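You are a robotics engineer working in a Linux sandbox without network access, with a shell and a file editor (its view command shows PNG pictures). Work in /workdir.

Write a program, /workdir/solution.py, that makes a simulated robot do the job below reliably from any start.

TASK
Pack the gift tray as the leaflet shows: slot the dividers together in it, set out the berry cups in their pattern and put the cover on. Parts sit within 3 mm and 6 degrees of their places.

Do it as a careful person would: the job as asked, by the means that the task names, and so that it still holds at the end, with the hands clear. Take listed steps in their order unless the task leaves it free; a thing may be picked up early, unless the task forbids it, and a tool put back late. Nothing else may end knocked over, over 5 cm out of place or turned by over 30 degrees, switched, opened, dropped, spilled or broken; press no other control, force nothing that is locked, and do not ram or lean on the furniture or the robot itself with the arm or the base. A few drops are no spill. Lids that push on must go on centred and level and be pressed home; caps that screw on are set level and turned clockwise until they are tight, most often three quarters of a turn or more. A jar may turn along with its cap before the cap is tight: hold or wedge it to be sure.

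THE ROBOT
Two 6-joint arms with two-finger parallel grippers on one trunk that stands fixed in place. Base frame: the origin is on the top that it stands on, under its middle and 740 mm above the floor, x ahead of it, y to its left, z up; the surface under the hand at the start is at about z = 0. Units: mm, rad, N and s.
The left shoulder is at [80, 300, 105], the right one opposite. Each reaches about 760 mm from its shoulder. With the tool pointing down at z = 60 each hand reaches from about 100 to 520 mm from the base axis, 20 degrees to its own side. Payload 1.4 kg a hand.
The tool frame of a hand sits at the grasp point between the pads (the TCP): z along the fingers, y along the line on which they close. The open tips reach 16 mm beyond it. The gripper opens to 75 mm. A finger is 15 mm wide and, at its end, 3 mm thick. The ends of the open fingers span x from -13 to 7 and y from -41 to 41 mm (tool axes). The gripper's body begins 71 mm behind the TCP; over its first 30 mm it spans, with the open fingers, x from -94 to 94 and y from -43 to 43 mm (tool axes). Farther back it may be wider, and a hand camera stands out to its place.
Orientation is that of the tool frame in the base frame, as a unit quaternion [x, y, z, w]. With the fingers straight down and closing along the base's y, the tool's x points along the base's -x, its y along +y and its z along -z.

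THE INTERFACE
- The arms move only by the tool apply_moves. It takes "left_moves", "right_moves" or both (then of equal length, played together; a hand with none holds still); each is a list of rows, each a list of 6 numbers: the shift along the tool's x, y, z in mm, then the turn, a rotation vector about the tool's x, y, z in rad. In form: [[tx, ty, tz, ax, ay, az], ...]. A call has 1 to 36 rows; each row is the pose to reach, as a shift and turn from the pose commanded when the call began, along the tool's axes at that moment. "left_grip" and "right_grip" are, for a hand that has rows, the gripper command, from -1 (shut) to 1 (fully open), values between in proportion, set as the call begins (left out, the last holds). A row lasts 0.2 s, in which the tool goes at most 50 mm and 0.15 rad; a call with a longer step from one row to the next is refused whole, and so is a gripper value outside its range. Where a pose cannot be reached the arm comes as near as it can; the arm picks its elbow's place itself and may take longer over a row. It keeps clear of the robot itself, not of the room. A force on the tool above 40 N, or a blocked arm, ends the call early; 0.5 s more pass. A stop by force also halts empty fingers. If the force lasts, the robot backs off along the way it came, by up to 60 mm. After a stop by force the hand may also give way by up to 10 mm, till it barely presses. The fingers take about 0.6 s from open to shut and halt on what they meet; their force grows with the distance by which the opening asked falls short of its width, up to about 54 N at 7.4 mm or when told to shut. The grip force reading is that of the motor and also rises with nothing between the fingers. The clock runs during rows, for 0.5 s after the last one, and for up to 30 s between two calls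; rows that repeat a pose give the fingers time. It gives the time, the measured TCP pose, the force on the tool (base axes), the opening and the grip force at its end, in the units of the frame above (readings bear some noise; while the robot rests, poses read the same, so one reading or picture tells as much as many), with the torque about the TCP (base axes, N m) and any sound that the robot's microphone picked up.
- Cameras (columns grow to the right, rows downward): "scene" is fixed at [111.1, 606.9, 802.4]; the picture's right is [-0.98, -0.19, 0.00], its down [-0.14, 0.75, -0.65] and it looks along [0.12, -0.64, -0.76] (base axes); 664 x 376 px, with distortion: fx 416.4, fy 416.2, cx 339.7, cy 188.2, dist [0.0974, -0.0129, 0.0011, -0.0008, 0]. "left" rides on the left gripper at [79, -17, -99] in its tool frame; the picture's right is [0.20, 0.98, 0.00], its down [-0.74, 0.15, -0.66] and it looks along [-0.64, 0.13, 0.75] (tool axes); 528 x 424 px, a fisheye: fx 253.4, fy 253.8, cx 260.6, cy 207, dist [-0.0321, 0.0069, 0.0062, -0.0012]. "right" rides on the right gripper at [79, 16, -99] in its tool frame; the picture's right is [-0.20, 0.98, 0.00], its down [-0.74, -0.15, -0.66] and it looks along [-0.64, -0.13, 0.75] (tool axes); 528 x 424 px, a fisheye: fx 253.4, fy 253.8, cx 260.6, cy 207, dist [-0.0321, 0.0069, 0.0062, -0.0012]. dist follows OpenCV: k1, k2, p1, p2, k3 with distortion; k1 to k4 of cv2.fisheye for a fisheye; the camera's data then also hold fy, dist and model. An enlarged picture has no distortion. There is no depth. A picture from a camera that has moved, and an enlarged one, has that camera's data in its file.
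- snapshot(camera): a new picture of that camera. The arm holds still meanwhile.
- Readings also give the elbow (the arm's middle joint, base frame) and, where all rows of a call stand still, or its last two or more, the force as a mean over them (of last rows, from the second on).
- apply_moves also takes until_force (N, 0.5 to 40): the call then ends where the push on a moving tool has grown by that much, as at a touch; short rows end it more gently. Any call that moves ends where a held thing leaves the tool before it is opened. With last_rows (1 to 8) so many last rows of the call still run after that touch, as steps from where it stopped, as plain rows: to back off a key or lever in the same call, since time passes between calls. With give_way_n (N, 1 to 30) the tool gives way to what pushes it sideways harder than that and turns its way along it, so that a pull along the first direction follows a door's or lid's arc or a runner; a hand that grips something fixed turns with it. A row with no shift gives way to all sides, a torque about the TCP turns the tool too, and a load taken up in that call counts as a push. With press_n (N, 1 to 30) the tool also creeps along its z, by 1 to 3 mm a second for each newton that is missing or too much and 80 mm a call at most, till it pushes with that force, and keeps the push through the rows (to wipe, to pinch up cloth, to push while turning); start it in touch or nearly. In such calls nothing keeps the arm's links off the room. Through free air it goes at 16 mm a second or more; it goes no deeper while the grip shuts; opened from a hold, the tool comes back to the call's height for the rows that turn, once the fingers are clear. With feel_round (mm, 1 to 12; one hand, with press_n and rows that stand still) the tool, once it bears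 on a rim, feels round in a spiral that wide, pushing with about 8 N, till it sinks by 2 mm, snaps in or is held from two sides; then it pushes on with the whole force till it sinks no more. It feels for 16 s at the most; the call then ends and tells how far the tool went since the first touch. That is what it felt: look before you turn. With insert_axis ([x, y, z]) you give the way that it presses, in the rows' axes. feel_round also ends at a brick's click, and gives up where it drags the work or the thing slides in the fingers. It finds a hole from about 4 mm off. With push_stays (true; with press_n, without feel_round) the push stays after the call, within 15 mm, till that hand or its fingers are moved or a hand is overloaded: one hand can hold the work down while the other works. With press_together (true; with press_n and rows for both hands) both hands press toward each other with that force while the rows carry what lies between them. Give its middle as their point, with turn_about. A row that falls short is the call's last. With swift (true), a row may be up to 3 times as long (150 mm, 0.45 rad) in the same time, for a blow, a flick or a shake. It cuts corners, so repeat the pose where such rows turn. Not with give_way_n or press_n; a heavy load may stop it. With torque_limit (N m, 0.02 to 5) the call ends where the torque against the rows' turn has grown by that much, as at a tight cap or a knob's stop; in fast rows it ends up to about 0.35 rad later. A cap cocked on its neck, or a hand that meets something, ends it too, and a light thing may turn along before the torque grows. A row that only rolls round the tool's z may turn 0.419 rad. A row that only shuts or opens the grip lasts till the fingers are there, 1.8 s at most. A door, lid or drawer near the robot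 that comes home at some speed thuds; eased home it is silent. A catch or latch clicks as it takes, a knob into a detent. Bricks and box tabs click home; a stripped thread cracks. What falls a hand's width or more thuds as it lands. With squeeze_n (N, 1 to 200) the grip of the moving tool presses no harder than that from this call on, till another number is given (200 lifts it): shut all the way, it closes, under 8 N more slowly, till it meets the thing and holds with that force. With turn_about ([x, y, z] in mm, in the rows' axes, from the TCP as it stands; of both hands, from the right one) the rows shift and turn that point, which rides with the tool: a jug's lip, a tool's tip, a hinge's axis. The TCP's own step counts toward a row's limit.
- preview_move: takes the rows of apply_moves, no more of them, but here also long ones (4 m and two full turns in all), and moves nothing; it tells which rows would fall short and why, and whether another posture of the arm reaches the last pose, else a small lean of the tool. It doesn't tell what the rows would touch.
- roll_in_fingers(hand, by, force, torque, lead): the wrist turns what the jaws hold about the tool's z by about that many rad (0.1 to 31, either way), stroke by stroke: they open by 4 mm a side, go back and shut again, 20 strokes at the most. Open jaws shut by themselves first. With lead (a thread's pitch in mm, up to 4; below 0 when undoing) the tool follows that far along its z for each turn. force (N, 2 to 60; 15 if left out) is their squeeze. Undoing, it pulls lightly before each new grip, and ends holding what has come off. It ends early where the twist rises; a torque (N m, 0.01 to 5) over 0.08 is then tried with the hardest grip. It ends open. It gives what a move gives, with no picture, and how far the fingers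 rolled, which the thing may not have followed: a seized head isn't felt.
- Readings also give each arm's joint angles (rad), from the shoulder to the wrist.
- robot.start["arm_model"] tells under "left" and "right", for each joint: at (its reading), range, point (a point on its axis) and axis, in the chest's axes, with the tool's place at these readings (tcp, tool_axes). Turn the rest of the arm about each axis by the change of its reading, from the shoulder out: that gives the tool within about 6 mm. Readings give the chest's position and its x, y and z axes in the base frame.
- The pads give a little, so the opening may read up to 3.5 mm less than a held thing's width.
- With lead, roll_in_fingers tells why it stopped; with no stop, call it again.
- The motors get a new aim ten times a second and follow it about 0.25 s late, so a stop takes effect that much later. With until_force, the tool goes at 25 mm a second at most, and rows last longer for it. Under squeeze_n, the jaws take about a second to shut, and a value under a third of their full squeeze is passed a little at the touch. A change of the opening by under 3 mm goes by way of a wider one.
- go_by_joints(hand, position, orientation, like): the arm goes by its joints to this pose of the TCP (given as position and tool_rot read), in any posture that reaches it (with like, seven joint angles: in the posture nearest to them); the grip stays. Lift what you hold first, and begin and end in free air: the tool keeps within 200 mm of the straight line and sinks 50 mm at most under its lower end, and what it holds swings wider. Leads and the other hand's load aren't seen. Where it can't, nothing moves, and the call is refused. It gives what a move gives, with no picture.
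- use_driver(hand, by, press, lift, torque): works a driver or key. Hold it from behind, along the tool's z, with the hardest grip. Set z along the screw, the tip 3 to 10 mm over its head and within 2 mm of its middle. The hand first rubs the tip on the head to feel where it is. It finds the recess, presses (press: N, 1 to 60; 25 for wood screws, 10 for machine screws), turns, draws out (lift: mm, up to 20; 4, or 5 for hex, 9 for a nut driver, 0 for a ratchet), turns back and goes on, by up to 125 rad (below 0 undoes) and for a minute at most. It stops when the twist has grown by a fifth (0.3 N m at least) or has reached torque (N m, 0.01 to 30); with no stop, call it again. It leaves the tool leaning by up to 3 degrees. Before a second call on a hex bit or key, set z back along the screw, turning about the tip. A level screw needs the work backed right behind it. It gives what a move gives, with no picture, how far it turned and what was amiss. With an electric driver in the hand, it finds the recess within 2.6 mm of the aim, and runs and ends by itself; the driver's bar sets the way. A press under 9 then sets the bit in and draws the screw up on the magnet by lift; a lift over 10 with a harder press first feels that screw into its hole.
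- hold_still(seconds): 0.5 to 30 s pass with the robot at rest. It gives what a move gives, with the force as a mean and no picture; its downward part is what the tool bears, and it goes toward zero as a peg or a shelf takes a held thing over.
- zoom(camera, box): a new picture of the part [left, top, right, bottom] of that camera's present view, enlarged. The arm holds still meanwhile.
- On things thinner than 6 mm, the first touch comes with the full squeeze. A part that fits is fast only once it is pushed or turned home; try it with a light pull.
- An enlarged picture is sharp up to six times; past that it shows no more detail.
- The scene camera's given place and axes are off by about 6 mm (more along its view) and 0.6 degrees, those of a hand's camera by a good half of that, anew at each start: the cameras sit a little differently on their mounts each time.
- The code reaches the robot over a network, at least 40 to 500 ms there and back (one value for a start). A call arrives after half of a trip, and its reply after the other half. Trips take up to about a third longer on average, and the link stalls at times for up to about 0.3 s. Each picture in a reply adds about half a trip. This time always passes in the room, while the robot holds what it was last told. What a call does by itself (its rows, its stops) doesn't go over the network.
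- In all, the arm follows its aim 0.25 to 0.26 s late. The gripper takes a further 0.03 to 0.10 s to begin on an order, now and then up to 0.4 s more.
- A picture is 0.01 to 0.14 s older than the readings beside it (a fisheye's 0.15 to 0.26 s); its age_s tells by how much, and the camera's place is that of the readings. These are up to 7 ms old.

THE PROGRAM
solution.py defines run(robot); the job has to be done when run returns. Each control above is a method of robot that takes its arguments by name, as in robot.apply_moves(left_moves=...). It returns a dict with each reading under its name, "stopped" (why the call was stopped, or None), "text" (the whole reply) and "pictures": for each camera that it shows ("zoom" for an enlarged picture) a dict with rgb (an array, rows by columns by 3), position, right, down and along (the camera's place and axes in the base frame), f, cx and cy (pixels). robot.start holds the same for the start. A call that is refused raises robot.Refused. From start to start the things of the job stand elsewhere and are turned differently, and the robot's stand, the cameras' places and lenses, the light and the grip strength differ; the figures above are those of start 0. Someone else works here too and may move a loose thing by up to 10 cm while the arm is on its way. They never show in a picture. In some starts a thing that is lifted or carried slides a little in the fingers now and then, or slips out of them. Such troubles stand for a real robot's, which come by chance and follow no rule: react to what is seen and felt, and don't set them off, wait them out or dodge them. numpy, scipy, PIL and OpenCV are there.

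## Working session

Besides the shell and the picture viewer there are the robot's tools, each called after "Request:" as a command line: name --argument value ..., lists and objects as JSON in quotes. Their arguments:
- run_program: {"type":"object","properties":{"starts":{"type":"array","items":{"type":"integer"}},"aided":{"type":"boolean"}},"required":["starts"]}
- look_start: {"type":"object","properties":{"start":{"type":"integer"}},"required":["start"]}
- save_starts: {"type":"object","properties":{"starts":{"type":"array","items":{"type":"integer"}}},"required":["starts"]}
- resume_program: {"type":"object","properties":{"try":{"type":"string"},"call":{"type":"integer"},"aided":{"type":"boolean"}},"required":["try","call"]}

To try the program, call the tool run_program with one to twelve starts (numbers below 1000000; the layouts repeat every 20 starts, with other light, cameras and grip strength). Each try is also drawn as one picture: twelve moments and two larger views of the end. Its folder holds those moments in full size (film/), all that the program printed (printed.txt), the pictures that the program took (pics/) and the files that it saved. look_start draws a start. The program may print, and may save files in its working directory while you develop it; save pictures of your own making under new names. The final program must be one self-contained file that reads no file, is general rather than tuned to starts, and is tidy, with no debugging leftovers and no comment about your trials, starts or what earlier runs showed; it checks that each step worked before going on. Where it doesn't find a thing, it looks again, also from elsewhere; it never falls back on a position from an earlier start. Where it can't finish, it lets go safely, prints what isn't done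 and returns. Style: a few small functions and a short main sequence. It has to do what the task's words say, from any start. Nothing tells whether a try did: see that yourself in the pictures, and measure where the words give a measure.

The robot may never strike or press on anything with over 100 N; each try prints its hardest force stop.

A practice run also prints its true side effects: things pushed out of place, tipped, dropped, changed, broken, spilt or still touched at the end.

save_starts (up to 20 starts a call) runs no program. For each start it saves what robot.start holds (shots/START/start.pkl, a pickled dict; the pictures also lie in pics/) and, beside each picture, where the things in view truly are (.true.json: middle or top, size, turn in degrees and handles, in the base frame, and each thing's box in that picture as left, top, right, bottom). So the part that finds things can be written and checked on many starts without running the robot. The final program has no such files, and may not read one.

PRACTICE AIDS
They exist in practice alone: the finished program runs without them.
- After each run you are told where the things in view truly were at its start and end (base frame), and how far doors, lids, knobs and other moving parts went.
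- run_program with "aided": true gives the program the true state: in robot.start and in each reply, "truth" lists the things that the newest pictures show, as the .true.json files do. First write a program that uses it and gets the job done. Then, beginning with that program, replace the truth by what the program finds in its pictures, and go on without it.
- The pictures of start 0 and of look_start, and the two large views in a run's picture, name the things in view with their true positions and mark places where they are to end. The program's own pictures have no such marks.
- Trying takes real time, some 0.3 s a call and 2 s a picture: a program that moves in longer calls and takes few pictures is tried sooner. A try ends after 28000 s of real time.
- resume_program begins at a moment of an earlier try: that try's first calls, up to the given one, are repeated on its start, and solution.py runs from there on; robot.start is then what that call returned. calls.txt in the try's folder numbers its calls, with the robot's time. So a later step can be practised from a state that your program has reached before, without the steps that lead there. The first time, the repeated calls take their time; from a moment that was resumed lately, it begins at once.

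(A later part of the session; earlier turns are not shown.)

```bash
cd /workdir && cat src/e_bench.py src/f_steps.py
```

```text
# ---------------------------------------------------------------- keeping clear

def hand_balls(width, camera):
    """Balls (x, y, z, radius) that fill the gripper, in the tool's frame."""
    finger = [(4, 14.5, 1.5), (-3, 14.5, 1.5), (4, 0, 2.3), (-7, 0, 2.3), (-17, 0, 2.3), (4, -14, 3.3), (-10, -14, 3.3),
              (-23, -14, 3.3), (2, -33, 7), (-16, -33, 7), (-34, -33, 7), (0, -52, 10), (-28, -52, 10), (-54, -54, 10), (-87, -68, 10)]
    return np.array([(x, s * (width / 2 + r), z, r) for x, z, r in finger for s in (-1, 1)]
                    + [(x, y, -86, 16) for x in (-5, -40, -75) for y in (-48, -16, 16, 48)]
                    + [(-44, 0, -130, 32), (-44, 0, -180, 32), (45, 0, -110, 15), (*camera + (4, 0, -7), 23)])


def depth_to(blocks, points):
    """How far each point is from the nearest of these blocks."""
    least = np.full(points.shape[:-1], np.inf)
    for frame, half, rounding in blocks:
        beyond = abs((points - frame[:3, 3]) @ frame[:3, :3]) - half
        least = np.minimum(least, norm(np.maximum(beyond, 0), axis=-1) + np.minimum(beyond.max(-1), 0) - rounding)
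    return least


LEAFLET = pose((228, 10, 0)) @ about("y", 27)
FURNITURE = [block((-2000, -2000, -100), (2000, 2000, 0)), block(*BOARD), block((0, -225, 0), (4, 225, 300), 0, LEAFLET),
             block((-900, -900, 0), (900, -640, 900)), block((430, -900, 0), (900, 900, 900))]
LAYER = block((-400, -700, 0), (400, 700, 100))


class Bench:
    """The arms and the parts, and moves that keep clear of them."""

    def __init__(self, robot, stand, parts):
        self.arms = [Arm(robot, side, stand) for side in ("left", "right")]
        self.arms[0].partner, self.arms[1].partner = self.arms[::-1]
        self.tray, self.parts = Tray(), parts

    def robot_blocks(self, arm):
        """The robot's mast, the arms' feet and the other hand."""
        stand = pose6(arm.errors[STAND]) @ arm.stand
        return [block((0, 0, 0), (0, 0, 900), 50, stand), block((-80, -45, -200), (90, 45, 0), 25, arm.partner.tool),
                *(block((60, y, 0), (60, y, 110), 45, stand) for y in (-300, 300)),
                *(block((25, y - 100, 0), (95, y + 100, 5), 0, stand) for y in (-300, 300))]

    def obstacles(self, arm, without):
        return FURNITURE + self.robot_blocks(arm) + [b for part in [self.tray, *self.parts] if part is not without for b in part.blocks()]

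    def clearance(self, arm, postures, blocks, width=None):
        """For each posture, the least distance between these blocks and the wrist, the hand and its load."""
        tool, _, pivots = arm.truly(postures)
        balls = hand_balls(width or arm.width, arm.lens[:3, 3])
        if arm.load and not width:
            balls = np.vstack([balls, arm.load.balls(arm.load.in_hand)])
        points = np.concatenate([moved(tool, balls[:, :3]), pivots[:, 2:5]], 1)
        return (depth_to(blocks, points) - np.r_[balls[:, 3], 60, 55, 55]).min(1)

    def travel(self, arm, goal):
        """Goes to a posture, straight or up and over, whichever keeps clearer and above the loose things."""
        ends = np.array([arm.joints, goal])
        tools, ways = arm.truly(ends)[0], [ends]
        for height in (100, 125, 150, 180, 220):
            lifted = tools.copy()
            lifted[:, 2, 3] = np.maximum(tools[:, 2, 3], height)
            ways.append(np.insert(ends, 1, arm.solve(lifted, ends)[0], 0))

        def cost(way):
            rows = np.array(arm.paced(way, 12, 0.1))
            return (np.maximum(22 - self.clearance(arm, rows, self.obstacles(arm, arm.load)), 0) ** 3
                    + 20 * np.clip(5 - self.clearance(arm, rows, [LAYER]), 0, 40) + 60).sum()
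        return arm.follow(np.repeat(min(ways, key=cost)[1:], 2, 0)[:-1])

    def use(self, arm):
        """Swings the other arm out of the way."""
        other = arm.partner
        aside = np.array([(yaw, -0.3, 1.9, 1.35, np.pi / 2, 0) for yaw in (-0.9, -0.6, -0.3, 0)])
        if abs(aside - other.joints).max(1).min() > 0.1:
            self.travel(other, aside[np.minimum(self.clearance(other, aside, FURNITURE), 70).argmax()])

    def view(self, arm, target, heading=0.0):
        """Takes a picture of a place from the clearest posture near at hand."""
        goals = pose((*target[:2], 30)) @ pairs(turns("z", range(0, 360, 15)), DOWN @ turns("y", range(-45, 31, 15))) @ pose((-10, 0, -135))
        postures, short = arm.solve(goals)
        cost = (short + np.maximum(25 - self.clearance(arm, postures, self.obstacles(arm, arm.load) + [LAYER]), 0) * 5 + 8 * abs(postures - arm.joints).max(1)
                + 60 * goals[:, 2, 2] + 20 * goals[:, :2, 0] @ (np.cos(heading), np.sin(heading)))
        self.use(arm)
        self.travel(arm, postures[cost.argmin()])
        return self.look(arm)

    def look(self, arm):
        """Takes a picture. What lies in the tray goes along with the tray's corrected place."""
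        before, inside = self.tray.place, list(filter(self.tray.holds, self.parts))
        picture = arm.look(self.tray)
        for part in inside:
            part.place = self.tray.place @ inv(before) @ part.place
        if norm((inv(arm.tool) @ before)[:2, 3]) < 100:
            self.tray.lost = picture.shares[1] < 0.25
        return picture

    def in_view(self, picture, part):
        """Whether a good deal of the part would show in the picture."""
        points = part.balls(part.place)[:, :3]
        sight = np.linspace(points, picture.camera[:3, 3], 20)
        others = [b for other in self.parts if other is not part for b in other.blocks()]
        return ((picture.labels_on(points) > 0) & (depth_to(others, sight).min(0) > 0)).mean() > 0.5

    def nearest_arm(self, place):
        return min(self.arms, key=lambda arm: norm(arm.shoulder()[:2] - place[:2]))


# ---------------------------------------------------------------- looking for the parts

def look_over(bench, arm_spots, heading):
    """Pictures of these places, each by the given arm."""
    return [bench.view(arm, spot, heading + 1.3 * k) for k, (arm, spot) in enumerate(arm_spots)]


def survey(bench, heading):
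    """Pictures of the whole table. Each arm begins with the tray, which corrects it."""
    spots = np.array([(x, y) for y in (360, 180, 0, -180, -360) for x in (-110, 160)])
    return look_over(bench, [(arm, spot) for arm in bench.arms
                             for spot in [(0, 0)] + [s for s in spots if bench.nearest_arm(s) is arm]], heading)


def find_cups(bench, pictures, cups):
    """Gives lost cups of one colour the best places in the pictures that nothing else explains."""
    taken = FURNITURE[2:] + bench.robot_blocks(bench.arms[0])[::2] + [b for part in bench.parts if not part.lost for b in part.blocks()]
    spots = [spot for spot in cup_spots(pictures, cups[0].shapes[0].colour) if depth_to(taken, spot) > 10]
    found = sorted((measure_cup(pictures, cups[0], cup_poses(*spot[:2])) for spot in spots[:len(cups) + 3]), key=lambda result: -result[0])
    for cup, (by_colour, by_stem, place) in zip(cups, found):
        if by_colour + 0.15 * by_stem > 0.58:
            cup.place, cup.lost = place, False


def find_cover(pictures, cover):
    place = cover_spot(pictures)
    if place is not None:
        cover.place = place
        nearest = sorted(pictures, key=lambda p: norm(p.pixels(moved(inv(p.camera) @ place, [(0, 0, COVER_TOP)])) - p.centre * (1, 0.6)))
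        cover.lost = not any(cover.measure(picture) for picture in nearest[:3])


def find_lost(bench, pictures):
    for part in bench.parts:
        if part.lost and isinstance(part, Cover):
            find_cover(pictures, part)
        elif part.lost and isinstance(part, Strip):
            part.lost = not any(part.measure(picture) for picture in pictures)
    for colour in (PINK, WHITE, DARK):
        cups = [part for part in bench.parts if part.lost and isinstance(part, Cup) and part.shapes[0].colour == colour]
        if cups:
            find_cups(bench, pictures, cups)


def search(bench):
    """Looks for whatever is lost near where it was, and then all over the table."""
    for attempt in range(5):
        lost = [part for part in bench.parts if part.lost]
        if not lost:
            return
        if attempt < 2 and lost[0].place is not None:
            spot = lost[0].place[:3, 3]
            find_lost(bench, look_over(bench, [(bench.nearest_arm(spot), spot)] * 2, 2.6 * attempt))
        elif attempt < 4:
            find_lost(bench, survey(bench, 2.0 * attempt))
    raise Failed(f"the {lost[0].name} was not found")


def check_around(bench, arm, part):
    """Measures a part and its neighbours in a new picture, and fails if one of them has been moved."""
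    picture, before = bench.look(arm), part.place
    part.lost = not part.measure(picture)
    for other in bench.parts:
        near = depth_to(other.blocks(), before[:3, 3]) < 170 and not bench.tray.holds(other)
        if other is not part and near and not isinstance(other, Strip) and bench.in_view(picture, other):
            other.lost = not other.measure(picture, 0.6)
    if any(other.lost for other in bench.parts) or norm(gap(part.place, before) * np.repeat([1, 40], 3)) > 12:
        raise Failed("something has been moved")


# ---------------------------------------------------------------- picking and placing

def reach_costs(bench, arm, part, tools, width):
    """What speaks against each tool pose, coming from above; infinite where it is out of reach or would touch."""
    costs, down = np.full(len(tools), np.inf), np.flatnonzero(tools[:, 2, 2] < -0.55)
    if len(down):
        low, short = arm.solve(tools[down])
        high, short_high = arm.solve(raised(tools[down], part.HOVER), low)
        keep = np.maximum(short, short_high) < 0.5
        down, postures = down[keep], np.array([low[keep], high[keep]])
    if len(down):
        room = bench.clearance(arm, postures.reshape(-1, 6), bench.obstacles(arm, part), width).reshape(2, -1).min(0)
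        spare = np.minimum(postures - arm.limits[0], arm.limits[1] - postures).min((0, 2))
        costs[down] = np.where(room > 0.5, 30 / np.clip(room, 0.5, 20) + 12 * (1 + tools[down, 2, 2]) + 0.3 / (spare + 0.05), np.inf)
    return costs


def plan(bench, part, goals):
    """The best way to grip a part so that it can be put at one of the goals: cost, arm, its turn and the grasp."""
    best = (np.inf, None, None, None)
    for arm in bench.arms:
        picks = reach_costs(bench, arm, part, pairs(part.place @ part.TURNS, part.GRASPS), part.WIDTHS[0]).reshape(len(part.TURNS), -1)
        usable = np.flatnonzero(np.isfinite(picks.min(0)))
        if len(usable):
            puts = reach_costs(bench, arm, part, pairs(bench.tray.place @ goals, part.GRASPS[usable]), part.WIDTHS[3]).reshape(len(goals), -1)
            costs = picks.min(0)[usable] + (puts + part.goal_costs(goals)[:, None]).min(0) + part.grasp_costs()[usable]
            k = usable[costs.argmin()]
            if costs.min() < best[0]:
                best = (costs.min(), arm, part.TURNS[picks[:, k].argmin()], part.GRASPS[k])
    return best


def watch(bench, arm):
    """Checks by the opening that the part is still in the hand, and by a picture how it sits there."""
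    part = arm.load
    if not part.WIDTHS[1] < arm.width < part.WIDTHS[2]:
        part.lost, part.in_hand, arm.load = True, None, None
        arm.grip(part.WIDTHS[3])
        raise Failed(f"the {part.name} is not in the hand")
    part.measure_in_hand(bench.look(arm), arm.tool)


def pick(bench, part, goals):
    """Comes down on a part while looking at it, grips it and lifts it. Returns the arm."""
    _, arm, turn, grasp = plan(bench, part, goals)
    part.place = part.place @ turn
    bench.use(arm)
    arm.grip(part.WIDTHS[0])
    above = raised(part.place @ grasp, max(125 - (part.place @ grasp)[2, 3], 45))
    bench.travel(arm, arm.solve(above[None])[0][0])
    for height, within in ((32, 4), (17, 1.5)):
        check_around(bench, arm, part)
        if bench.clearance(arm, arm.solve((part.place @ grasp)[None])[0], bench.obstacles(arm, part)) < -1:
            raise Failed(f"something is in the way of the {part.name}")
        arm.settle(raised(part.place @ grasp, height), within)
    if not arm.settle(part.place @ grasp, 1.2, part.LEVER):
        arm.glide(raised(arm.tool, 50))
        raise Failed(f"the hand does not get to the {part.name}")
    arm.grip(0, part.SQUEEZE)
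    arm.load, part.in_hand = part, inv(grasp)
    part.in_hand[[0, 2], 3] = (inv(arm.tool) @ part.place)[[0, 2], 3]
    arm.glide(raised(arm.tool, part.HOVER))
    watch(bench, arm)
    return arm


def align(bench, arm, goal, within):
    """Brings the held part to a pose in the tray's frame, by eye. Tells whether it is near."""
    part = arm.load
    for _ in range(4):
        arm.settle(bench.tray.place @ goal @ inv(part.in_hand), 0.75 * within, part.LEVER)
        watch(bench, arm)
        miss = arm.off_by(bench.tray.place @ goal @ inv(part.in_hand), part.LEVER)
        if miss < within or bench.tray.lost:
            break
    return miss < 3 * within and not bench.tray.lost


def lower(bench, arm, goal):
    """Lowers the held part to a pose in the tray's frame. Tells whether it has got there."""
    part = arm.load
    if not all(align(bench, arm, raised(goal, height), within) for height, within in part.STAGES):
        return False
    seat, in_hand = raised(bench.tray.place @ goal @ inv(part.in_hand), -1), part.in_hand
    arm.glide(seat, 5)
    if arm.tool[2, 3] > seat[2, 3] + 2.5:
        arm.glide(raised(arm.tool, -4))
    watch(bench, arm)
    part.in_hand = in_hand
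    return part.miss(bench.tray.place @ goal) < 2.5


def let_go(arm):
    part = arm.load
    arm.grip(part.WIDTHS[3])
    arm.load = part.in_hand = None
    arm.glide(raised(arm.tool, part.HOVER))


def put(bench, arm, goals):
    """Sets the held part down at the handiest goal, lets go and looks where it has come to rest."""
    part = arm.load
    for _ in range(4):
        costs = reach_costs(bench, arm, part, bench.tray.place @ goals @ inv(part.in_hand), part.WIDTHS[3]) + part.goal_costs(goals)
        if np.isinf(costs.min()):
            raise Failed(f"the {part.name} can't be set down as it is held")
        goal = goals[costs.argmin()]
        bench.travel(arm, arm.solve(raised(bench.tray.place @ goal @ inv(part.in_hand), part.HOVER)[None])[0][0])
        if lower(bench, arm, goal):
            break
        arm.glide(raised(arm.tool, max(goal[2, 3] + part.HOVER - part.place[2, 3], 5)))
        watch(bench, arm)
    else:
        raise Failed(f"the {part.name} does not go home")
    let_go(arm)
    part.place = bench.tray.place @ (goal if not 0.5 < goal[2, 2] < 0.99 else pose(goal[:3, 3] * (1, 1, 0) + (0, 0, BOARD_Z)))
    part.lost = not part.measure(bench.look(arm))


def resting_places(bench, part, near):
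    """Where a part can wait, in the tray's frame: a divider's holder, or free spots on the board that are handy to a place."""
    if isinstance(part, Strip):
        return inv(bench.tray.place) @ part.holder @ part.TURNS
    others = [b for other in [bench.tray, *bench.parts] if other is not part for b in other.blocks()]
    others += list(map(block, LANDMARKS.low[1:], LANDMARKS.high[1:]))
    spots, balls = plane(range(-75, 171, 15), range(-330, 331, 15), BOARD_Z).reshape(-1, 3), part.balls(np.eye(4))
    points = spots[:, None] + balls[:, :3]
    room = (depth_to(others, points) - balls[:, 3]).min(1)
    costs = (abs(norm(spots - bench.nearest_arm(near).shoulder(), axis=1) - 330) + 0.2 * norm(spots - near, axis=1)
             + 8 * np.maximum(50 - room, 0) + 1000 * (ground(points[..., 0], points[..., 1]) != BOARD_Z).any(1))
    return inv(bench.tray.place) @ pairs(pose(spots[np.argsort(costs)[:3]]), part.TURNS[::2])


def choices(bench, part, goal):
    """Moves that get a part toward its goal, best first: a stray cup out of the tray; the part there at once;
    a cup to where it stands or lies more handily; a neighbour out of the way."""
    loose = [other for other in bench.parts if other is not part and not other.packed and not isinstance(other, Strip)]
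    for other in filter(bench.tray.holds, loose):
        yield from set_aside(bench, other, other.place[:3, 3])
    yield part, goal @ part.TURNS
    if isinstance(part, Cup):
        yield from set_aside(bench, part, goal[:3, 3])
    for other in sorted(loose, key=lambda other: depth_to(other.blocks(), part.place[:3, 3]))[:2]:
        yield from set_aside(bench, other, other.place[:3, 3])


def set_aside(bench, part, near):
    """Moves to a resting place. A cup may be let go leaning a little, as it rights itself, or else be laid down."""
    spots = resting_places(bench, part, near)
    if isinstance(part, Cup):
        yield part, pairs(spots, [raised(about("y", tilt), 16 * abs(np.sin(np.radians(tilt)))) for tilt in (0, -10, 10, -20, 20)])
        yield part, spots @ pose((0, 0, 20)) @ about("y", 100) @ pose((0, 0, -22))
    else:
        yield part, spots


def free_hands(bench):
    """Sets down whatever a hand still holds, at a resting place or else right below."""
    for arm in bench.arms:
        try:
            if arm.load:
                put(bench, arm, resting_places(bench, arm.load, arm.tool[:3, 3]))
        except Failed:
            if arm.load:
                arm.load.lost = True
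                arm.glide(raised(arm.tool, FLOOR_Z - arm.load.balls(arm.load.place)[:, 2].min()), 5)
                let_go(arm)


def handiest(bench, name, goal):
    """The part of this name that is at the goal already, or else the loose one that is easiest to bring there."""
    parts = [part for part in bench.parts if part.name == name]
    there = [part for part in parts if norm((bench.tray.place @ goal - part.place)[:3, 3]) < 20]
    return there[0] if there else min((part for part in parts if not part.packed), key=lambda part: plan(bench, part, goal @ part.TURNS)[0])


def fit_in(bench, name, goal):
    """Brings a part of this name to a place in the tray."""
    for _ in range(10):
        search(bench)
        part = handiest(bench, name, goal)
        part.packed = part.miss(bench.tray.place @ goal) < 1
        if part.packed:
            return
        move = next((move for move in choices(bench, part, goal) if plan(bench, *move)[1]), None)
        if move is None:
            raise Failed(f"no hand can reach the {name}")
        try:
            put(bench, pick(bench, *move), move[1])
        except Failed:
            free_hands(bench)
    raise Failed(f"the {name} is not in its place")


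def inspect(bench, jobs):
    """Looks at the tray from two sides. Tells whether each of these parts is at its place."""
    names, spot = [name for name, _ in jobs], bench.tray.place[:3, 3]
    pictures = look_over(bench, [(bench.nearest_arm(spot), spot)] * 2, 0.1)
    for part in bench.parts:
        if part.packed and part.name in names:
            part.lost = not any([part.measure(picture) for picture in pictures])
            part.packed = not part.lost and min(part.miss(bench.tray.place @ goal) for name, goal in jobs if name == part.name) < 1.2
    return sum(part.packed for part in bench.parts if part.name in names) == len(jobs)


def pack(bench, jobs):
    """Does one step of the leaflet, till all of it is seen to be right."""
    for _ in range(3):
        for name, goal in jobs:
            fit_in(bench, name, goal)
        if inspect(bench, jobs):
            return
    raise Failed(f"a {jobs[-1][0]} does not stay in its place")


# ---------------------------------------------------------------- the job

def places(name, cells, yaw=0):
    """Goals in the tray's frame, from positions counted in cells."""
    return [(name, pose((x * PITCH, y * PITCH, FLOOR_Z)) @ about("z", yaw)) for x, y in cells]


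LEAFLET_STEPS = {
    "gold dividers": places("gold divider", [(0.5, 0), (-0.5, 0)], 90),
    "white dividers": places("white divider", [(0, 0.5), (0, -0.5)]),
    "berry cups": (places("dark cup", [(0, 0)]) + places("white cup", [(0, 1), (1, 0), (-1, 0), (0, -1)])
                   + places("pink cup", [(1, 1), (-1, 1), (1, -1), (-1, -1)])),
    "cover": places("cover", [(0, 0)])}


def set_up(robot):
    """Finds the board, corrects the arms and finds the parts."""
    board = find_tray([Picture(data, np.array([0, 0, 100.0])) for data in robot.start["pictures"].values()])
    if board is None:
        raise Failed("the tray was not found")
    strips = [Strip("gold divider", GOLD, at) for at in HOLDERS[:2]] + [Strip("white divider", WHITE, at) for at in HOLDERS[2:]]
    cups = [Cup("dark cup", DARK)] + [Cup(name, colour) for name, colour in [("white cup", WHITE), ("pink cup", PINK)] * 4]
    bench = Bench(robot, inv(board), [*strips, Cover(), *cups])
    find_lost(bench, survey(bench, 0.0))
    return bench


def run(robot):
    bench = set_up(robot)
    for jobs in LEAFLET_STEPS.values():
        pack(bench, jobs)
    for arm in bench.arms:
        bench.use(arm)
```

```bash
cd /workdir && cat dev/foot.py dev/mk.py dev/ed.py dev/lg.sh dev/tr.py dev/vw.py dev/view.py; python tab.py; nproc; ls runs
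```

```text
# ================= development logging
import pickle as _pickle, time as _time, traceback as _tb
np.set_printoptions(linewidth=200, precision=2, suppress=True)
LOG = []; _lines = open('log.txt', 'w'); _state = dict(n=0, t=0, t0=_time.time())
def say(*a):
    print('[%3d %5.0f %4.0f]' % (_state['n'], _state['t'], _time.time() - _state['t0']), *a, file=_lines, flush=True)
def v6(T): return vector6(T) * [1, 1, 1, 57.296, 57.296, 57.296]
class Spy:
    def __init__(s, r): s._r = r; s.start = r.start; s.Refused = r.Refused; s.truth = None
    def __getattr__(s, name):
        def call(**kw):
            _state['n'] += 1
            r = getattr(s._r, name)(**kw)
            _state['t'] = r.get('time_s', _state['t'])
            if r.get('truth'): s.truth = r['truth']
            LOG.append(dict(kind='call', n=_state['n'], name=name, kw=kw, r={k: v for k, v in r.items() if k not in ('pictures', 'text')}))
            odd = [l for l in r['text'].split('\n') if 'reach' in l or 'sound' in l or 'heard' in l]
            if r['stopped'] or odd: say('!!', name, r['stopped'], odd)
            return r
        return call
_look = Arm.look
def _logged_look(s, *a, **k):
    before = s.tool; pre = dict(errors=s.errors.copy(), cov=s.cov.astype(np.float32))
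    p = _look(s, *a, **k); p.n = _state['n']; _state['width'] = s.width
    LOG.append(dict(kind='look', n=p.n, side=s.side, camera=p.camera, tool=s.tool, lens=s.lens, width=s.width, joints=s.joints, slack=s.slack, share=max(p.shares),
                    stand=s.stand, cast=s.cast.copy(), truth=s.robot.truth, tray=a[0].place, **pre))
    say('  look', s.side[0], 'shares %.2f %.2f' % tuple(p.shares), 'jump', gap(s.tool, before) * [1, 1, 1, 57.3, 57.3, 57.3], 'at', s.tool[:3, 3].round(), 'tray', v6(a[0].place)[[0, 1, 5]], _true(a[0]))
    return p
Arm.look = _logged_look
def _wrap(owner, name, after=None, before=None):
    f = getattr(owner, name) if owner else globals()[name]
    def g(*a, **k):
        if before: before(*a, **k)
        try: r = f(*a, **k)
        except Failed as e:
            if not hasattr(e, 'said'): e.said = 1; say('FAILED', e)
            raise
        if after: after(r, *a, **k)
        return r
    setattr(owner, name, g) if owner else globals().__setitem__(name, g)
def _fp(r, picture, shape, guess, frame, cov, reaches):
    _state['share'] = r[1][-1]
_wrap(None, 'fit_pose', _fp)
_wrap(None, 'measure_cup', lambda r, *a: _state.update(score=r[0]))
def _true(part):
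    t = _state['spy'].truth
    if not t: return ''
    m = moved(part.place, [(0, 0, {Tray: 28.5, Strip: 14, Cup: 25, Cover: 44}[type(part)])])[0] + _state.get('o', 0)
    t = [x for x in t if {Tray: 'gift tray', Strip: 'strip', Cup: 'cup', Cover: 'cover'}[type(part)] in x['name'] and 'board' not in x['name']]
    if not t: return ''
    x = min(t, key=lambda x: norm(x['centre'] - m)); return 'est-true %s tilt %s yaw %s' % (m - x['centre'], x['tilt'], x['yaw'])
def _rec(kind, s, picture, ok):
    LOG.append(dict(kind=kind, n=getattr(picture, 'n', 0), name=s.name, place=s.place, in_hand=s.in_hand, ok=ok))
def _m(r, s, picture, *a):
    _rec('measure', s, picture, r)
    if not isinstance(s, Tray) or not r or norm(s.place[:3, 3] - _state.get('tr', 0)) > 0.7: _state.update(tr=s.place[:3, 3]) if isinstance(s, Tray) else 0; say('  measure', s.name, r, 'share %.2f' % _state['share'], ('score %.2f' % _state['score']) if isinstance(s, Cup) else '', v6(s.place), _true(s))
_wrap(Part, 'measure', _m)
def _h(r, s, picture, tool):
    s.place = tool @ s.in_hand; _rec('hand', s, picture, r)
    say('  inhand', r, 'share %.2f' % _state['share'], 'w %.1f' % _state['width'], v6(DOWN @ s.in_hand), 'place', v6(s.place), _true(s))
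_wrap(Part, 'measure_in_hand', _h)
_wrap(None, 'pick', before=lambda b, p, g: say('PICK', p.name, v6(p.place).round(), len(g), 'goals'))
_wrap(None, 'put', before=lambda b, a, g: say('PUT', a.load.name, len(g), a.side, 'tilt %.0f' % (180 - lean(a.tool))))
_wrap(None, 'fit_in', after=lambda r, b, n, g: say('DONE', n, g[:2, 3], '%.2f' % min(p.miss(b.tray.place @ g) for p in b.parts if p.name == n)))
_wrap(None, 'inspect', after=lambda r, b, j: say('INSPECT', r))
_wrap(None, 'lower', after=lambda r, b, a, g: r or say('NOT HOME %.1f' % a.load.miss(b.tray.place @ g)))
_wrap(None, 'find_lost', after=lambda r, b, p: say('found', [(q.name[:6], q.place[:2, 3].round().astype(int).tolist(), round(lean(q.place))) if not q.lost else q.name + ' LOST' for q in b.parts[4:]] if any(q.lost for q in b.parts) or _state['n'] < 50 else 'all'))
_run = globals().get('run')
def run(robot):
    try:
        _state['spy'] = Spy(robot)
        for t in robot.start.get('truth', []):
            if 'strip' in t['name'] and t['centre'][0] > 300 and 'o' not in _state: _state['o'] = np.array([290. if t['centre'][0] in (430, 475) else 240., t['centre'][1], 0])
        globals().get('trial', _run)(_state['spy'])
    except Exception:
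        say(_tb.format_exc()); print(_tb.format_exc()[-600:])
    _pickle.dump(dict(log=LOG, start={k: v for k, v in robot.start.items() if k != 'pictures'}), open('log.pkl', 'wb'))
import glob,sys
src=''.join(open(f).read() for f in sorted(glob.glob('/workdir/src/*.py')))
open('/workdir/main.py','w').write(src)
if len(sys.argv)>1:
    foot='' if sys.argv[1]=='final' else open('/workdir/dev/foot.py').read()+''.join(open('/workdir/dev/'+a).read() for a in sys.argv[1:] if a!='dev')
    open('/workdir/solution.py','w').write(src+foot)
def sub(f,a,b,n=1):
    f='/workdir/'+(f if '/' in f else 'src/'+f);s=open(f).read(); assert s.count(a)>=1,(f,a); open(f,'w').write(s.replace(a,b) if n==0 else s.replace(a,b,n))
def between(f,a,b,new):
    f='/workdir/'+(f if '/' in f else 'src/'+f);s=open(f).read(); i=s.index(a); j=s.index(b,i) if b else len(s); open(f,'w').write(s[:i]+new+s[j:])
#!/bin/bash
# usage: lg.sh run [grep pattern]
cut -c1-5,17-215 /workdir/runs/$1/log.txt | sed 's/  */ /g; s/\[ /[/g; s/ \]/]/g' | grep -E "${2:-.}"
# changes in truth over a run:  python tr.py run [name filter]
import sys,pickle,numpy as np
D=pickle.load(open('/workdir/runs/'+sys.argv[1]+'/log.pkl','rb'));flt=sys.argv[2] if len(sys.argv)>2 else ''
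seen={}
for e in D['log']:
    if e['kind']=='call':
        for t in e['r'].get('truth') or []:
            k=(t['name'],tuple(t['centre']),t['yaw'],t['tilt'])
            if flt in t['name']: seen.setdefault(k,[]).append(e['n'])
for k,v in seen.items(): print(k,v[0],'..',v[-1])
# python vw.py run n1 n2 ... : crops around the measured/held part with overlay + labels
from view import *
def part_of(e):
    n=e['name']
    s=Cup(n,dict(d=DARK,w=WHITE,p=PINK)[n[0]]) if 'cup' in n else Strip(n,GOLD if 'gold' in n else WHITE,(0,0)) if 'div' in n else Cover()
    s.place=e['place'];s.shape=s.shapes[0];return s
if __name__=='__main__':
    run=sys.argv[1];ns=[int(a) for a in sys.argv[2:]]
    L=pickle.load(open('/workdir/runs/'+run+'/log.pkl','rb'))['log'];P={p.n:p for p in looks(run,ns)};ims=[]
    for n in ns:
        e=next(e for e in L if e['kind'] in('hand','measure') and e['n']==n and e['name']!='tray');s=part_of(e)
        c=isinstance(s,Cup)
        a=crop(P[n],moved(s.place,[(0,0,25 if c else 20)])[0],50 if c else 110,260,[(s.shape,s.place)],True)
        cv2.putText(a[0],str(n),(3,14),0,.5,(255,255,0));ims+=a
    tile(ims,4 if len(ns)<5 else 6)
import sys,pickle,glob,json,os
sys.path.insert(0,'/workdir')
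from main import *
from PIL import Image
np.set_printoptions(linewidth=200,precision=2,suppress=True)
PAL={TEAL:(0,150,150),PURPLE:(130,0,220),WOOD:(200,160,60),WHITE:(255,255,255),PINK:(255,150,200),DARK:(120,50,0),LEAF:(0,220,0),RED:(255,0,0),RIBBON:(255,0,130),BLACK:(0,0,0),OTHER:(100,100,255)}
def lab(p):
    o=np.zeros(p.labels.shape+(3,),np.uint8)
    for k,c in PAL.items(): o[p.labels==k]=c
    o[p.hidden>0]=o[p.hidden>0]//3+40;return o
def tile(ims,cols,out='/workdir/m.png'):
    w=max(i.shape[1] for i in ims);h=max(i.shape[0] for i in ims)
    W=Image.new('RGB',(w*cols,h*((len(ims)+cols-1)//cols)))
    for k,i in enumerate(ims): W.paste(Image.fromarray(np.clip(i,0,255).astype(np.uint8)),((k%cols)*w,(k//cols)*h))
    W.save(out)
def over(im,p,shape,seen,z=1,off=(0,0),reach=2):
    P,n,i,o=shape.outline(p,seen)
    if not len(P): return im
    uv=p.pixels(moved(seen,P));d=p.edges(uv,n,i,o,reach,shape.by_light)
    for u,e in zip(uv,d): cv2.circle(im,tuple(np.round((u-off+.5)*z-.5).astype(int)),0 if z<2 else 1,(255,0,0) if np.isnan(e) else (0,255,0) if abs(e)<1.2 else (255,255,0),-1)
    return im
def big(p,z=1): return np.ascontiguousarray(cv2.resize(np.clip(p.rgb,0,255).astype(np.uint8),None,fx=z,fy=z,interpolation=cv2.INTER_CUBIC))
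def rawpic(f):
    p=json.load(open(f[:-4]+'.json'));p['rgb']=np.array(Image.open(f).convert('RGB'));return p
def looks(run,ns=None):
    run=run if '/' in run else '/workdir/runs/'+run
    out=[]
    L=pickle.load(open(run+'/log.pkl','rb'))['log'];F=sorted((f for f in glob.glob(run+'/pics/*.png') if '/000_' not in f),key=lambda f:int(os.path.basename(f).split('_')[0]))
    N=[e['n'] for e in L if e['kind']=='call' and e['name'] in ('snapshot','zoom')];F=dict(zip(N,F[len(F)-len(N):]))
    for e in L:
        if e['kind']=='look' and (ns is None or e['n'] in ns):
            p=Picture(rawpic(F[e['n']]),e['cast'].copy());hide_gripper(p,e['lens'],e['width'])
            p.camera=e['camera'];p.e=e;p.n=e['n'];p.share=e['share'];out.append(p)
    return out
def mosaic(P,z=0,xr=(500,-400),yr=(900,-800),res=2):
    x,y=np.meshgrid(np.arange(xr[0],xr[1],-res),np.arange(yr[0],yr[1],-res),indexing='ij');X=np.stack([x,y,x*0+z],-1);S=0;W=1e-12
    for p in P:
        uv=p.pixels(moved(inv(p.camera),X.reshape(-1,3))).reshape(*x.shape,2).astype(np.float32)
        w=(p.labels_at(uv)>0)*(200/norm(X-p.camera[:3,3],axis=-1))**10
        S=S+cv2.remap(p.rgb,uv,None,cv2.INTER_LINEAR)*w[...,None];W=W+w[...,None]
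    o=np.ascontiguousarray(np.clip(S/W*1.3,0,255).astype(np.uint8))
    for v in range(-800,901,100):
        c=int((yr[0]-v)/res);cv2.line(o,(c,0),(c,8),(255,0,0));cv2.putText(o,str(v),(c-14,20),0,.35,(255,0,0))
        c=int((xr[0]-v)/res);cv2.line(o,(0,c),(8,c),(255,0,0));cv2.putText(o,str(v),(10,c+4),0,.35,(255,0,0))
    return o
def truth(s):
    T={}
    for f in glob.glob(f'/workdir/shots/{s%20}/pics/*.true.json'):
        for t in json.load(open(f))['things']: T[tuple(t['centre'])]=t
    o=np.array(max(c for c in T if 'strip' in T[c]['name']))*(1,1,0)-(185,0,0)
    return o,[dict(t,at=np.array(c)-o) for c,t in T.items()]
def crop(p,X,half=45,n=200,shapes=(),labels=False,gain=1.3):
    c=moved(inv(p.camera),[X])[0];uv=p.pixels(c);r=half/norm(c)*p.focal[0];z=n/(2*r)
    M=np.array([[1/z,0,uv[0]-r],[0,1/z,uv[1]-r]]);w=lambda i,f:cv2.warpAffine(i,M,(n,n),flags=f|cv2.WARP_INVERSE_MAP)
    im=w(np.clip(p.rgb*gain,0,255).astype(np.uint8),cv2.INTER_CUBIC)
    for sh,T in shapes: over(im,p,sh,inv(p.camera)@T,z,uv-r+.5-.5/z)
    return [im,w(lab(p),cv2.INTER_NEAREST)] if labels else [im]
== 0 cam [111.1 606.9 802.4] [ 0.1223 -0.6389 -0.7595] 416.4 (376, 664, 3) 253.4 (424, 528, 3) [395.8, 295.4, 120.5] [396.9, -295.6, 126.5]
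   berry cup [(355, -273, 37, -34), (420, -167, 37, -131), (156, -227, 25, -162), (201, -410, 25, -115), (491, -286, 37, -167), (138, -69, 25, -30), (310, -185, 37, 172), (377, -408, 25, -124), (430, -262, 37, 99)] {(41.0, 41.0, 50.0)}
   divider strip [(215, 235, 26, -90), (260, 235, 26, -90), (430, -20, 26, -90), (475, -20, 26, -90)] {(168.0, 2.0, 28.0)}
   gift cover [(400, 235, 56, -90)] {(184.0, 184.0, 88.0)}
   gift tray [(290, -20, 29, -90)] {(194.0, 194.0, 33.0)}
   gift tray parts board [(340, -20, 12, -90)] {(740.0, 330.0, 24.0)}
== 1 cam [-505.3 1075.8 1296.5] [ 0.4414 -0.5766 -0.6875] 493.4 (376, 664, 3) 253.4 (424, 528, 3) [398.3, 295.1, 112.9] [395.8, -295.5, 120.3]
   berry cup [(138, 105, 25, 8), (327, -154, 37, 92), (220, -94, 37, 14), (458, -182, 37, 21), (135, 41, 25, -34), (387, -228, 25, -170), (462, -113, 37, -136), (149, -154, 25, -96), (349, -64, 37, -64)] {(41.0, 41.0, 50.0)}
   divider strip [(215, 435, 26, -90), (260, 435, 26, -90), (430, 180, 26, -90), (475, 180, 26, -90)] {(168.0, 2.0, 28.0)}
   gift cover [(400, 435, 56, -90)] {(184.0, 184.0, 88.0)}
   gift tray [(290, 180, 29, -90)] {(194.0, 194.0, 33.0)}
   gift tray parts board [(340, 180, 12, -90)] {(740.0, 330.0, 24.0)}
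== 2 cam [-185.9 -370.7  945.9] [ 0.3799  0.4704 -0.7965] 493.4 (376, 664, 3) 253.4 (424, 528, 3) [398.4, 294.8, 113.7] [397.9, -295.5, 125.2]
   berry cup [(308, -169, 37, -108), (422, -228, 37, 22), (130, 9, 25, -17), (258, -249, 37, -17), (129, 220, 19, -97), (416, -312, 25, 126), (134, -117, 25, -71), (460, -67, 37, -77), (215, -135, 37, -23)] {(41.0, 41.0, 50.0)}
   divider strip [(215, 335, 26, -90), (260, 335, 26, -90), (430, 80, 26, -90), (475, 80, 26, -90)] {(168.0, 2.0, 28.0)}
   gift cover [(400, 432, 56, 96)] {(184.0, 184.0, 88.0)}
   gift tray [(290, 80, 29, -90)] {(194.0, 194.0, 33.0)}
   gift tray parts board [(340, 80, 12, -90)] {(740.0, 330.0, 24.0)}
== 3 cam [-57.1 360.1 988.7] [ 0.2491 -0.5621 -0.7886] 421.5 (376, 664, 3) 253.4 (424, 528, 3) [398.3, 295.1, 111.6] [188.4, -629.4, 116.9]
   berry cup [(305, -513, 37, -11), (479, -398, 37, -110), (337, -581, 37, 120), (145, -512, 25, -71), (130, -181, 25, -157), (186, -608, 25, -57), (456, -643, 19, 138), (313, -420, 37, -134), (229, -503, 37, 24)] {(41.0, 41.0, 50.0)}
   divider strip [(215, 35, 26, -90), (260, 35, 26, -90), (430, -220, 26, -90), (475, -220, 26, -90)] {(168.0, 2.0, 28.0)}
   gift cover [(382, 131, 56, -3)] {(184.0, 184.0, 88.0)}
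   truffle [(300, 488, 8, 126), (200, 483, 8, 36)] {(41.0, 41.0, 36.0)}
== 4 cam [-512.9  817.4 1509.5] [ 0.4472 -0.3775 -0.8109] 493.4 (376, 664, 3) 253.4 (424, 528, 3) [392.0, 296.0, 108.0] [397.5, -295.2, 122.2]
   berry cup [(463, -35, 37, -119), (145, 32, 25, -150), (135, 184, 25, -40), (286, -112, 37, -73), (142, -54, 25, -32), (217, -234, 21, 166), (314, -252, 19, -5), (382, -213, 25, -25), (214, -79, 37, 150)] {(41.0, 41.0, 50.0)}
   divider strip [(215, 435, 26, -90), (260, 435, 26, -90), (430, 180, 26, -90), (475, 180, 26, -90)] {(168.0, 2.0, 28.0)}
   gift cover [(400, 435, 56, -90)] {(184.0, 184.0, 88.0)}
   gift tray [(290, 180, 29, -90)] {(194.0, 194.0, 33.0)}
   gift tray parts board [(340, 180, 12, -90)] {(740.0, 330.0, 24.0)}
== 5 cam [-136.6 -276.8  908.6] [ 0.3875  0.3284 -0.8614] 375.8 (376, 664, 3) 253.4 (424, 528, 3) [391.9, 295.0, 114.0] [397.2, -295.6, 119.5]
   berry cup [(448, -57, 37, -66), (322, -106, 37, 54), (240, -43, 37, 108), (407, -128, 37, -14), (137, 166, 25, -26), (255, -274, 25, -48), (174, -258, 25, -136), (468, -207, 37, 27), (136, -183, 25, -43)] {(41.0, 41.0, 50.0)}
   divider strip [(215, 385, 26, -90), (260, 385, 26, -90), (430, 130, 26, -90), (475, 130, 26, -90)] {(168.0, 2.0, 28.0)}
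   gift cover [(373, 397, 56, -90)] {(184.0, 184.0, 88.0)}
   gift tray [(290, 130, 29, -90)] {(194.0, 194.0, 33.0)}
   gift tray parts board [(340, 130, 12, -90)] {(740.0, 330.0, 24.0)}
== 6 cam [  65.5    2.4 1087.5] [ 0.1388  0.0642 -0.9882] 365.4 (376, 664, 3) 253.4 (424, 528, 3) [396.9, 295.5, 113.1] [396.0, -295.3, 119.4]
   berry cup [(456, -81, 37, -71), (295, -152, 37, -127), (182, -147, 37, 111), (256, -329, 25, 36), (121, 165, 25, 50), (155, -82, 25, 18), (401, -206, 37, -151), (194, -239, 37, -138), (492, -189, 37, 75)] {(41.0, 41.0, 50.0)}
   divider strip [(215, 335, 26, -90), (260, 335, 26, -90), (430, 80, 26, -90), (475, 80, 26, -90)] {(168.0, 2.0, 28.0)}
   gift cover [(387, 390, 56, -105)] {(184.0, 184.0, 88.0)}
   gift tray [(290, 80, 29, -90)] {(194.0, 194.0, 33.0)}
   gift tray parts board [(340, 80, 12, -90)] {(740.0, 330.0, 24.0)}
== 7 cam [  28.2 -334.9  944.1] [ 0.2041  0.4861 -0.8497] 473.0 (376, 664, 3) 253.4 (424, 528, 3) [397.1, 294.9, 112.9] [396.5, -295.5, 119.1]
   berry cup [(132, -30, 25, 77), (415, -224, 25, 102), (363, -53, 37, 165), (452, -133, 37, -150), (144, 213, 25, -85), (269, -119, 37, 57), (289, -30, 37, 101), (203, -136, 37, 8), (307, -228, 25, 124)] {(41.0, 41.0, 50.0)}
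   divider strip [(215, 435, 26, -90), (260, 435, 26, -90), (430, 180, 26, -90), (475, 180, 26, -90)] {(168.0, 2.0, 28.0)}
   gift cover [(456, 516, 53, 80)] {(184.0, 184.0, 88.0)}
   gift tray [(290, 180, 29, -90)] {(194.0, 194.0, 33.0)}
   gift tray parts board [(340, 180, 12, -90)] {(740.0, 330.0, 24.0)}
== 8 cam [-122.6  973.6  411.1] [ 0.3386 -0.885  -0.3196] 493.4 (376, 664, 3) 253.4 (424, 528, 3) [396.8, 294.9, 128.6] [399.3, -296.2, 125.8]
   berry cup [(344, -303, 19, -144), (74, -142, 25, -16), (513, -131, 19, -91), (347, -153, 37, 18), (88, 68, 25, 35), (136, -288, 19, 6), (210, -287, 25, -160), (369, -8, 37, 140), (419, -214, 37, 20)] {(41.0, 41.0, 50.0)}
   divider strip [(165, 385, 26, -90), (210, 385, 26, -90), (380, 130, 26, -90), (425, 130, 26, -90)] {(168.0, 2.0, 28.0)}
   gift cover [(327, 477, 56, -179)] {(184.0, 184.0, 88.0)}
   gift tray leaflet [(573, 160, 133, -91)] {(420.0, 193.0, 265.0)}
   gift tray parts board [(290, 130, 12, -90)] {(740.0, 330.0, 24.0)}
== 9 cam [  61.2   11.2 1094.5] [ 0.1136  0.0675 -0.9912] 319.2 (376, 664, 3) 253.4 (424, 528, 3) [395.8, 295.2, 114.7] [394.8, -295.8, 121.8]
   berry cup [(310, -266, 25, -85), (321, -81, 37, 58), (367, -194, 37, -103), (211, -54, 37, 66), (453, -122, 37, 177), (134, -165, 25, -113), (129, -69, 25, 130), (237, -195, 37, 28), (469, -22, 37, -67)] {(41.0, 41.0, 50.0)}
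   divider strip [(215, 385, 26, -90), (260, 385, 26, -90), (430, 130, 26, -90), (475, 130, 26, -90)] {(168.0, 2.0, 28.0)}
   gift cover [(383, 456, 56, -94)] {(184.0, 184.0, 88.0)}
   gift tray [(290, 130, 29, -90)] {(194.0, 194.0, 33.0)}
   gift tray parts board [(340, 130, 12, -90)] {(740.0, 330.0, 24.0)}
== 10 cam [ -3.4 504.9 909.8] [ 0.2082 -0.525  -0.8252] 420.6 (376, 664, 3) 253.4 (424, 528, 3) [397.9, 295.4, 112.2] [398.3, -295.7, 119.0]
   berry cup [(156, -385, 25, 121), (445, -225, 37, 153), (147, -162, 25, -79), (349, -332, 37, -26), (181, -268, 37, 98), (348, -209, 37, -99), (457, -371, 37, 18), (137, 34, 25, 127), (316, -451, 19, -40)] {(41.0, 41.0, 50.0)}
   divider strip [(215, 235, 26, -90), (260, 235, 26, -90), (430, -20, 26, -90), (475, -20, 26, -90)] {(168.0, 2.0, 28.0)}
   gift cover [(432, 302, 54, -91)] {(184.0, 184.0, 88.0)}
   gift tray [(290, -20, 29, -90)] {(194.0, 194.0, 33.0)}
   gift tray parts board [(340, -20, 12, -90)] {(740.0, 330.0, 24.0)}
== 11 cam [-258.6  672.2 1216. ] [ 0.4061 -0.3895 -0.8267] 493.4 (376, 664, 3) 253.4 (424, 528, 3) [396.7, 295.2, 112.2] [396.8, -296.0, 119.2]
   berry cup [(113, 18, 19, 94), (469, 4, 37, 40), (237, 43, 37, 73), (316, -109, 37, -84), (131, -142, 25, -83), (472, -95, 37, 137), (412, -181, 37, -55), (326, -2, 37, -95), (326, -229, 25, -113)] {(41.0, 41.0, 50.0)}
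   divider strip [(215, 435, 26, -90), (260, 435, 26, -90), (430, 180, 26, -90), (475, 180, 26, -90)] {(168.0, 2.0, 28.0)}
   gift cover [(380, 469, 56, -85)] {(184.0, 184.0, 88.0)}
   gift tray [(290, 180, 29, -90)] {(194.0, 194.0, 33.0)}
   gift tray parts board [(340, 180, 12, -90)] {(740.0, 330.0, 24.0)}
== 12 cam [-258.8 -435.2  835.9] [ 0.5356  0.3827 -0.7528] 432.2 (376, 664, 3) 253.4 (424, 528, 3) [398.3, 295.2, 122.8] [397.6, -295.6, 116.7]
   berry cup [(462, -253, 37, -111), (317, -336, 25, -51), (153, -250, 25, -29), (152, -141, 25, -43), (123, 225, 19, 86), (147, -64, 25, 119), (431, -108, 37, 68), (143, 76, 25, 33), (442, -320, 25, -179)] {(41.0, 41.0, 50.0)}
   divider strip [(215, 335, 26, -90), (260, 335, 26, -90), (430, 80, 26, -90), (475, 80, 26, -90)] {(168.0, 2.0, 28.0)}
   gift cover [(400, 335, 56, -90)] {(184.0, 184.0, 88.0)}
   gift tray [(290, 80, 29, -90)] {(194.0, 194.0, 33.0)}
   gift tray parts board [(340, 80, 12, -90)] {(740.0, 330.0, 24.0)}
== 13 cam [-151.2  114.3 1041.8] [ 0.3887 -0.063  -0.9192] 429.2 (376, 664, 3) 253.4 (424, 528, 3) [395.9, 295.2, 111.8] [396.8, -296.4, 118.7]
   berry cup [(119, -77, 19, 54), (445, -315, 25, -101), (148, 14, 25, 99), (297, -158, 37, 146), (150, 169, 25, -37), (443, -250, 37, -11), (287, -246, 37, -52), (410, -58, 37, 158), (471, -122, 37, 166)] {(41.0, 41.0, 50.0)}
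   divider strip [(215, 335, 26, -90), (260, 335, 26, -90), (430, 80, 26, -90), (475, 80, 26, -90)] {(168.0, 2.0, 28.0)}
   gift cover [(396, 290, 56, 89)] {(184.0, 184.0, 88.0)}
   gift tray [(290, 80, 29, -90)] {(194.0, 194.0, 33.0)}
   gift tray parts board [(340, 80, 12, -90)] {(740.0, 330.0, 24.0)}
== 14 cam [-803.3 1903.5 1035.1] [ 0.4949 -0.7731 -0.3967] 493.4 (376, 664, 3) 253.4 (424, 528, 3) [395.8, 294.7, 113.0] [396.1, -295.3, 119.9]
   berry cup [(307, -96, 37, 28), (123, 56, 25, -174), (307, 32, 37, -59), (127, -137, 25, 2), (323, 326, 37, -137), (361, -212, 25, 135), (455, -57, 37, 42), (150, -26, 25, -51), (431, -220, 21, 11)] {(41.0, 41.0, 50.0)}
   divider strip [(215, 435, 26, -90), (260, 435, 26, -90), (430, 180, 26, -90), (475, 180, 26, -90)] {(168.0, 2.0, 28.0)}
   gift cover [(435, 533, 54, 162)] {(184.0, 184.0, 88.0)}
   gift tray [(290, 180, 29, -90)] {(194.0, 194.0, 33.0)}
   gift tray parts board [(340, 180, 12, -90)] {(740.0, 330.0, 24.0)}
== 15 cam [-666.4 1497.6  806.1] [ 0.5124 -0.7684 -0.3834] 493.4 (376, 664, 3) 253.4 (424, 528, 3) [398.8, 295.5, 114.5] [397.7, -294.6, 119.1]
   berry cup [(240, -107, 37, -153), (152, 10, 25, -131), (116, -64, 19, -76), (455, -84, 37, 86), (307, -110, 37, 165), (311, 33, 37, -37), (475, 50, 37, -55), (417, -15, 37, 94)] {(41.0, 41.0, 50.0)}
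   divider strip [(215, 435, 26, -90), (260, 435, 26, -90), (430, 180, 26, -90), (475, 180, 26, -90)] {(168.0, 2.0, 28.0)}
   gift cover [(397, 534, 56, -105)] {(184.0, 184.0, 88.0)}
   gift tray [(290, 180, 29, -90)] {(194.0, 194.0, 33.0)}
   gift tray leaflet [(621, 187, 133, -89)] {(420.0, 193.0, 265.0)}
   gift tray parts board [(340, 180, 12, -90)] {(740.0, 330.0, 24.0)}
== 16 cam [-118.7  205.2 1428.4] [ 0.2668 -0.0644 -0.9616] 493.4 (376, 664, 3) 253.4 (424, 528, 3) [397.6, 295.4, 111.3] [397.2, -295.1, 119.0]
   berry cup [(133, -22, 25, -29), (448, -120, 37, -147), (278, -61, 37, 82), (397, -198, 37, -80), (155, -148, 25, -14), (345, -115, 37, -169), (434, -348, 19, -177), (151, 169, 25, -78), (499, -213, 37, -32)] {(41.0, 41.0, 50.0)}
   divider strip [(215, 335, 26, -90), (260, 335, 26, -90), (430, 80, 26, -90), (475, 80, 26, -90)] {(168.0, 2.0, 28.0)}
   gift cover [(388, 386, 56, 178)] {(184.0, 184.0, 88.0)}
   gift tray [(290, 80, 29, -90)] {(194.0, 194.0, 33.0)}
   gift tray parts board [(340, 80, 12, -90)] {(740.0, 330.0, 24.0)}
== 17 cam [ -97.5  315.  1070.4] [ 0.2671 -0.1739 -0.9478] 400.9 (376, 664, 3) 253.4 (424, 528, 3) [395.9, 295.2, 112.7] [398.4, -295.7, 119.0]
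   berry cup [(149, 120, 25, 166), (404, -48, 37, 66), (157, -174, 25, 102), (310, -237, 19, 172), (472, -119, 37, 144), (317, -83, 37, -147), (469, -6, 37, -81), (157, -36, 25, -121), (263, 4, 37, -98)] {(41.0, 41.0, 50.0)}
   divider strip [(215, 435, 26, -90), (260, 435, 26, -90), (430, 180, 26, -90), (475, 180, 26, -90)] {(168.0, 2.0, 28.0)}
   gift cover [(392, 505, 56, -165)] {(184.0, 184.0, 88.0)}
   gift tray [(290, 180, 29, -90)] {(194.0, 194.0, 33.0)}
   gift tray parts board [(340, 180, 12, -90)] {(740.0, 330.0, 24.0)}
== 18 cam [-212.4 1753.9  585.4] [ 0.2545 -0.9306 -0.2632] 493.4 (376, 664, 3) 253.4 (424, 528, 3) [397.0, 294.9, 117.1] [395.4, -295.6, 123.8]
   berry cup [(247, -223, 25, -170), (115, -182, 19, 101), (451, -29, 37, 134), (411, -113, 37, 172), (420, 42, 37, 33), (375, -243, 19, 39), (478, -161, 37, 161), (324, 3, 37, 60)] {(41.0, 41.0, 50.0)}
   divider strip [(215, 435, 26, -90), (260, 435, 26, -90), (430, 180, 26, -90), (475, 180, 26, -90)] {(168.0, 2.0, 28.0)}
   gift cover [(379, 526, 56, 92)] {(184.0, 184.0, 88.0)}
   gift tray [(290, 180, 29, -90)] {(194.0, 194.0, 33.0)}
   gift tray leaflet [(615, 180, 133, -90)] {(420.0, 193.0, 265.0)}
   gift tray parts board [(340, 180, 12, -90)] {(740.0, 330.0, 24.0)}
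== 19 cam [-354.6 1705.8 1381.3] [ 0.2667 -0.7612 -0.5911] 493.4 (376, 664, 3) 253.4 (424, 528, 3) [399.1, 295.0, 118.4] [396.5, -295.3, 120.8]
   berry cup [(138, -224, 25, -116), (465, -191, 37, -43), (147, 27, 25, -63), (350, -225, 37, -136), (228, -173, 37, -91), (288, -127, 37, -15), (463, -110, 37, 133), (276, -330, 25, -123)] {(41.0, 41.0, 50.0)}
   divider strip [(215, 335, 26, -90), (260, 335, 26, -90), (430, 80, 26, -90), (475, 80, 26, -90)] {(168.0, 2.0, 28.0)}
   gift cover [(400, 335, 56, -90)] {(184.0, 184.0, 88.0)}
   gift tray [(290, 80, 29, -90)] {(194.0, 194.0, 33.0)}
   gift tray leaflet [(619, 82, 133, -91)] {(420.0, 193.0, 265.0)}
   gift tray parts board [(340, 80, 12, -90)] {(740.0, 330.0, 24.0)}
2
002_start1
003_start2
004_start2
005_start2
006_start2
007_start12
007_start20
008_start12
009_start2
010_start8
011_start3
011_start8
012_start23
013_start1
014_start1
015_start1
016_start1
017_start1
```

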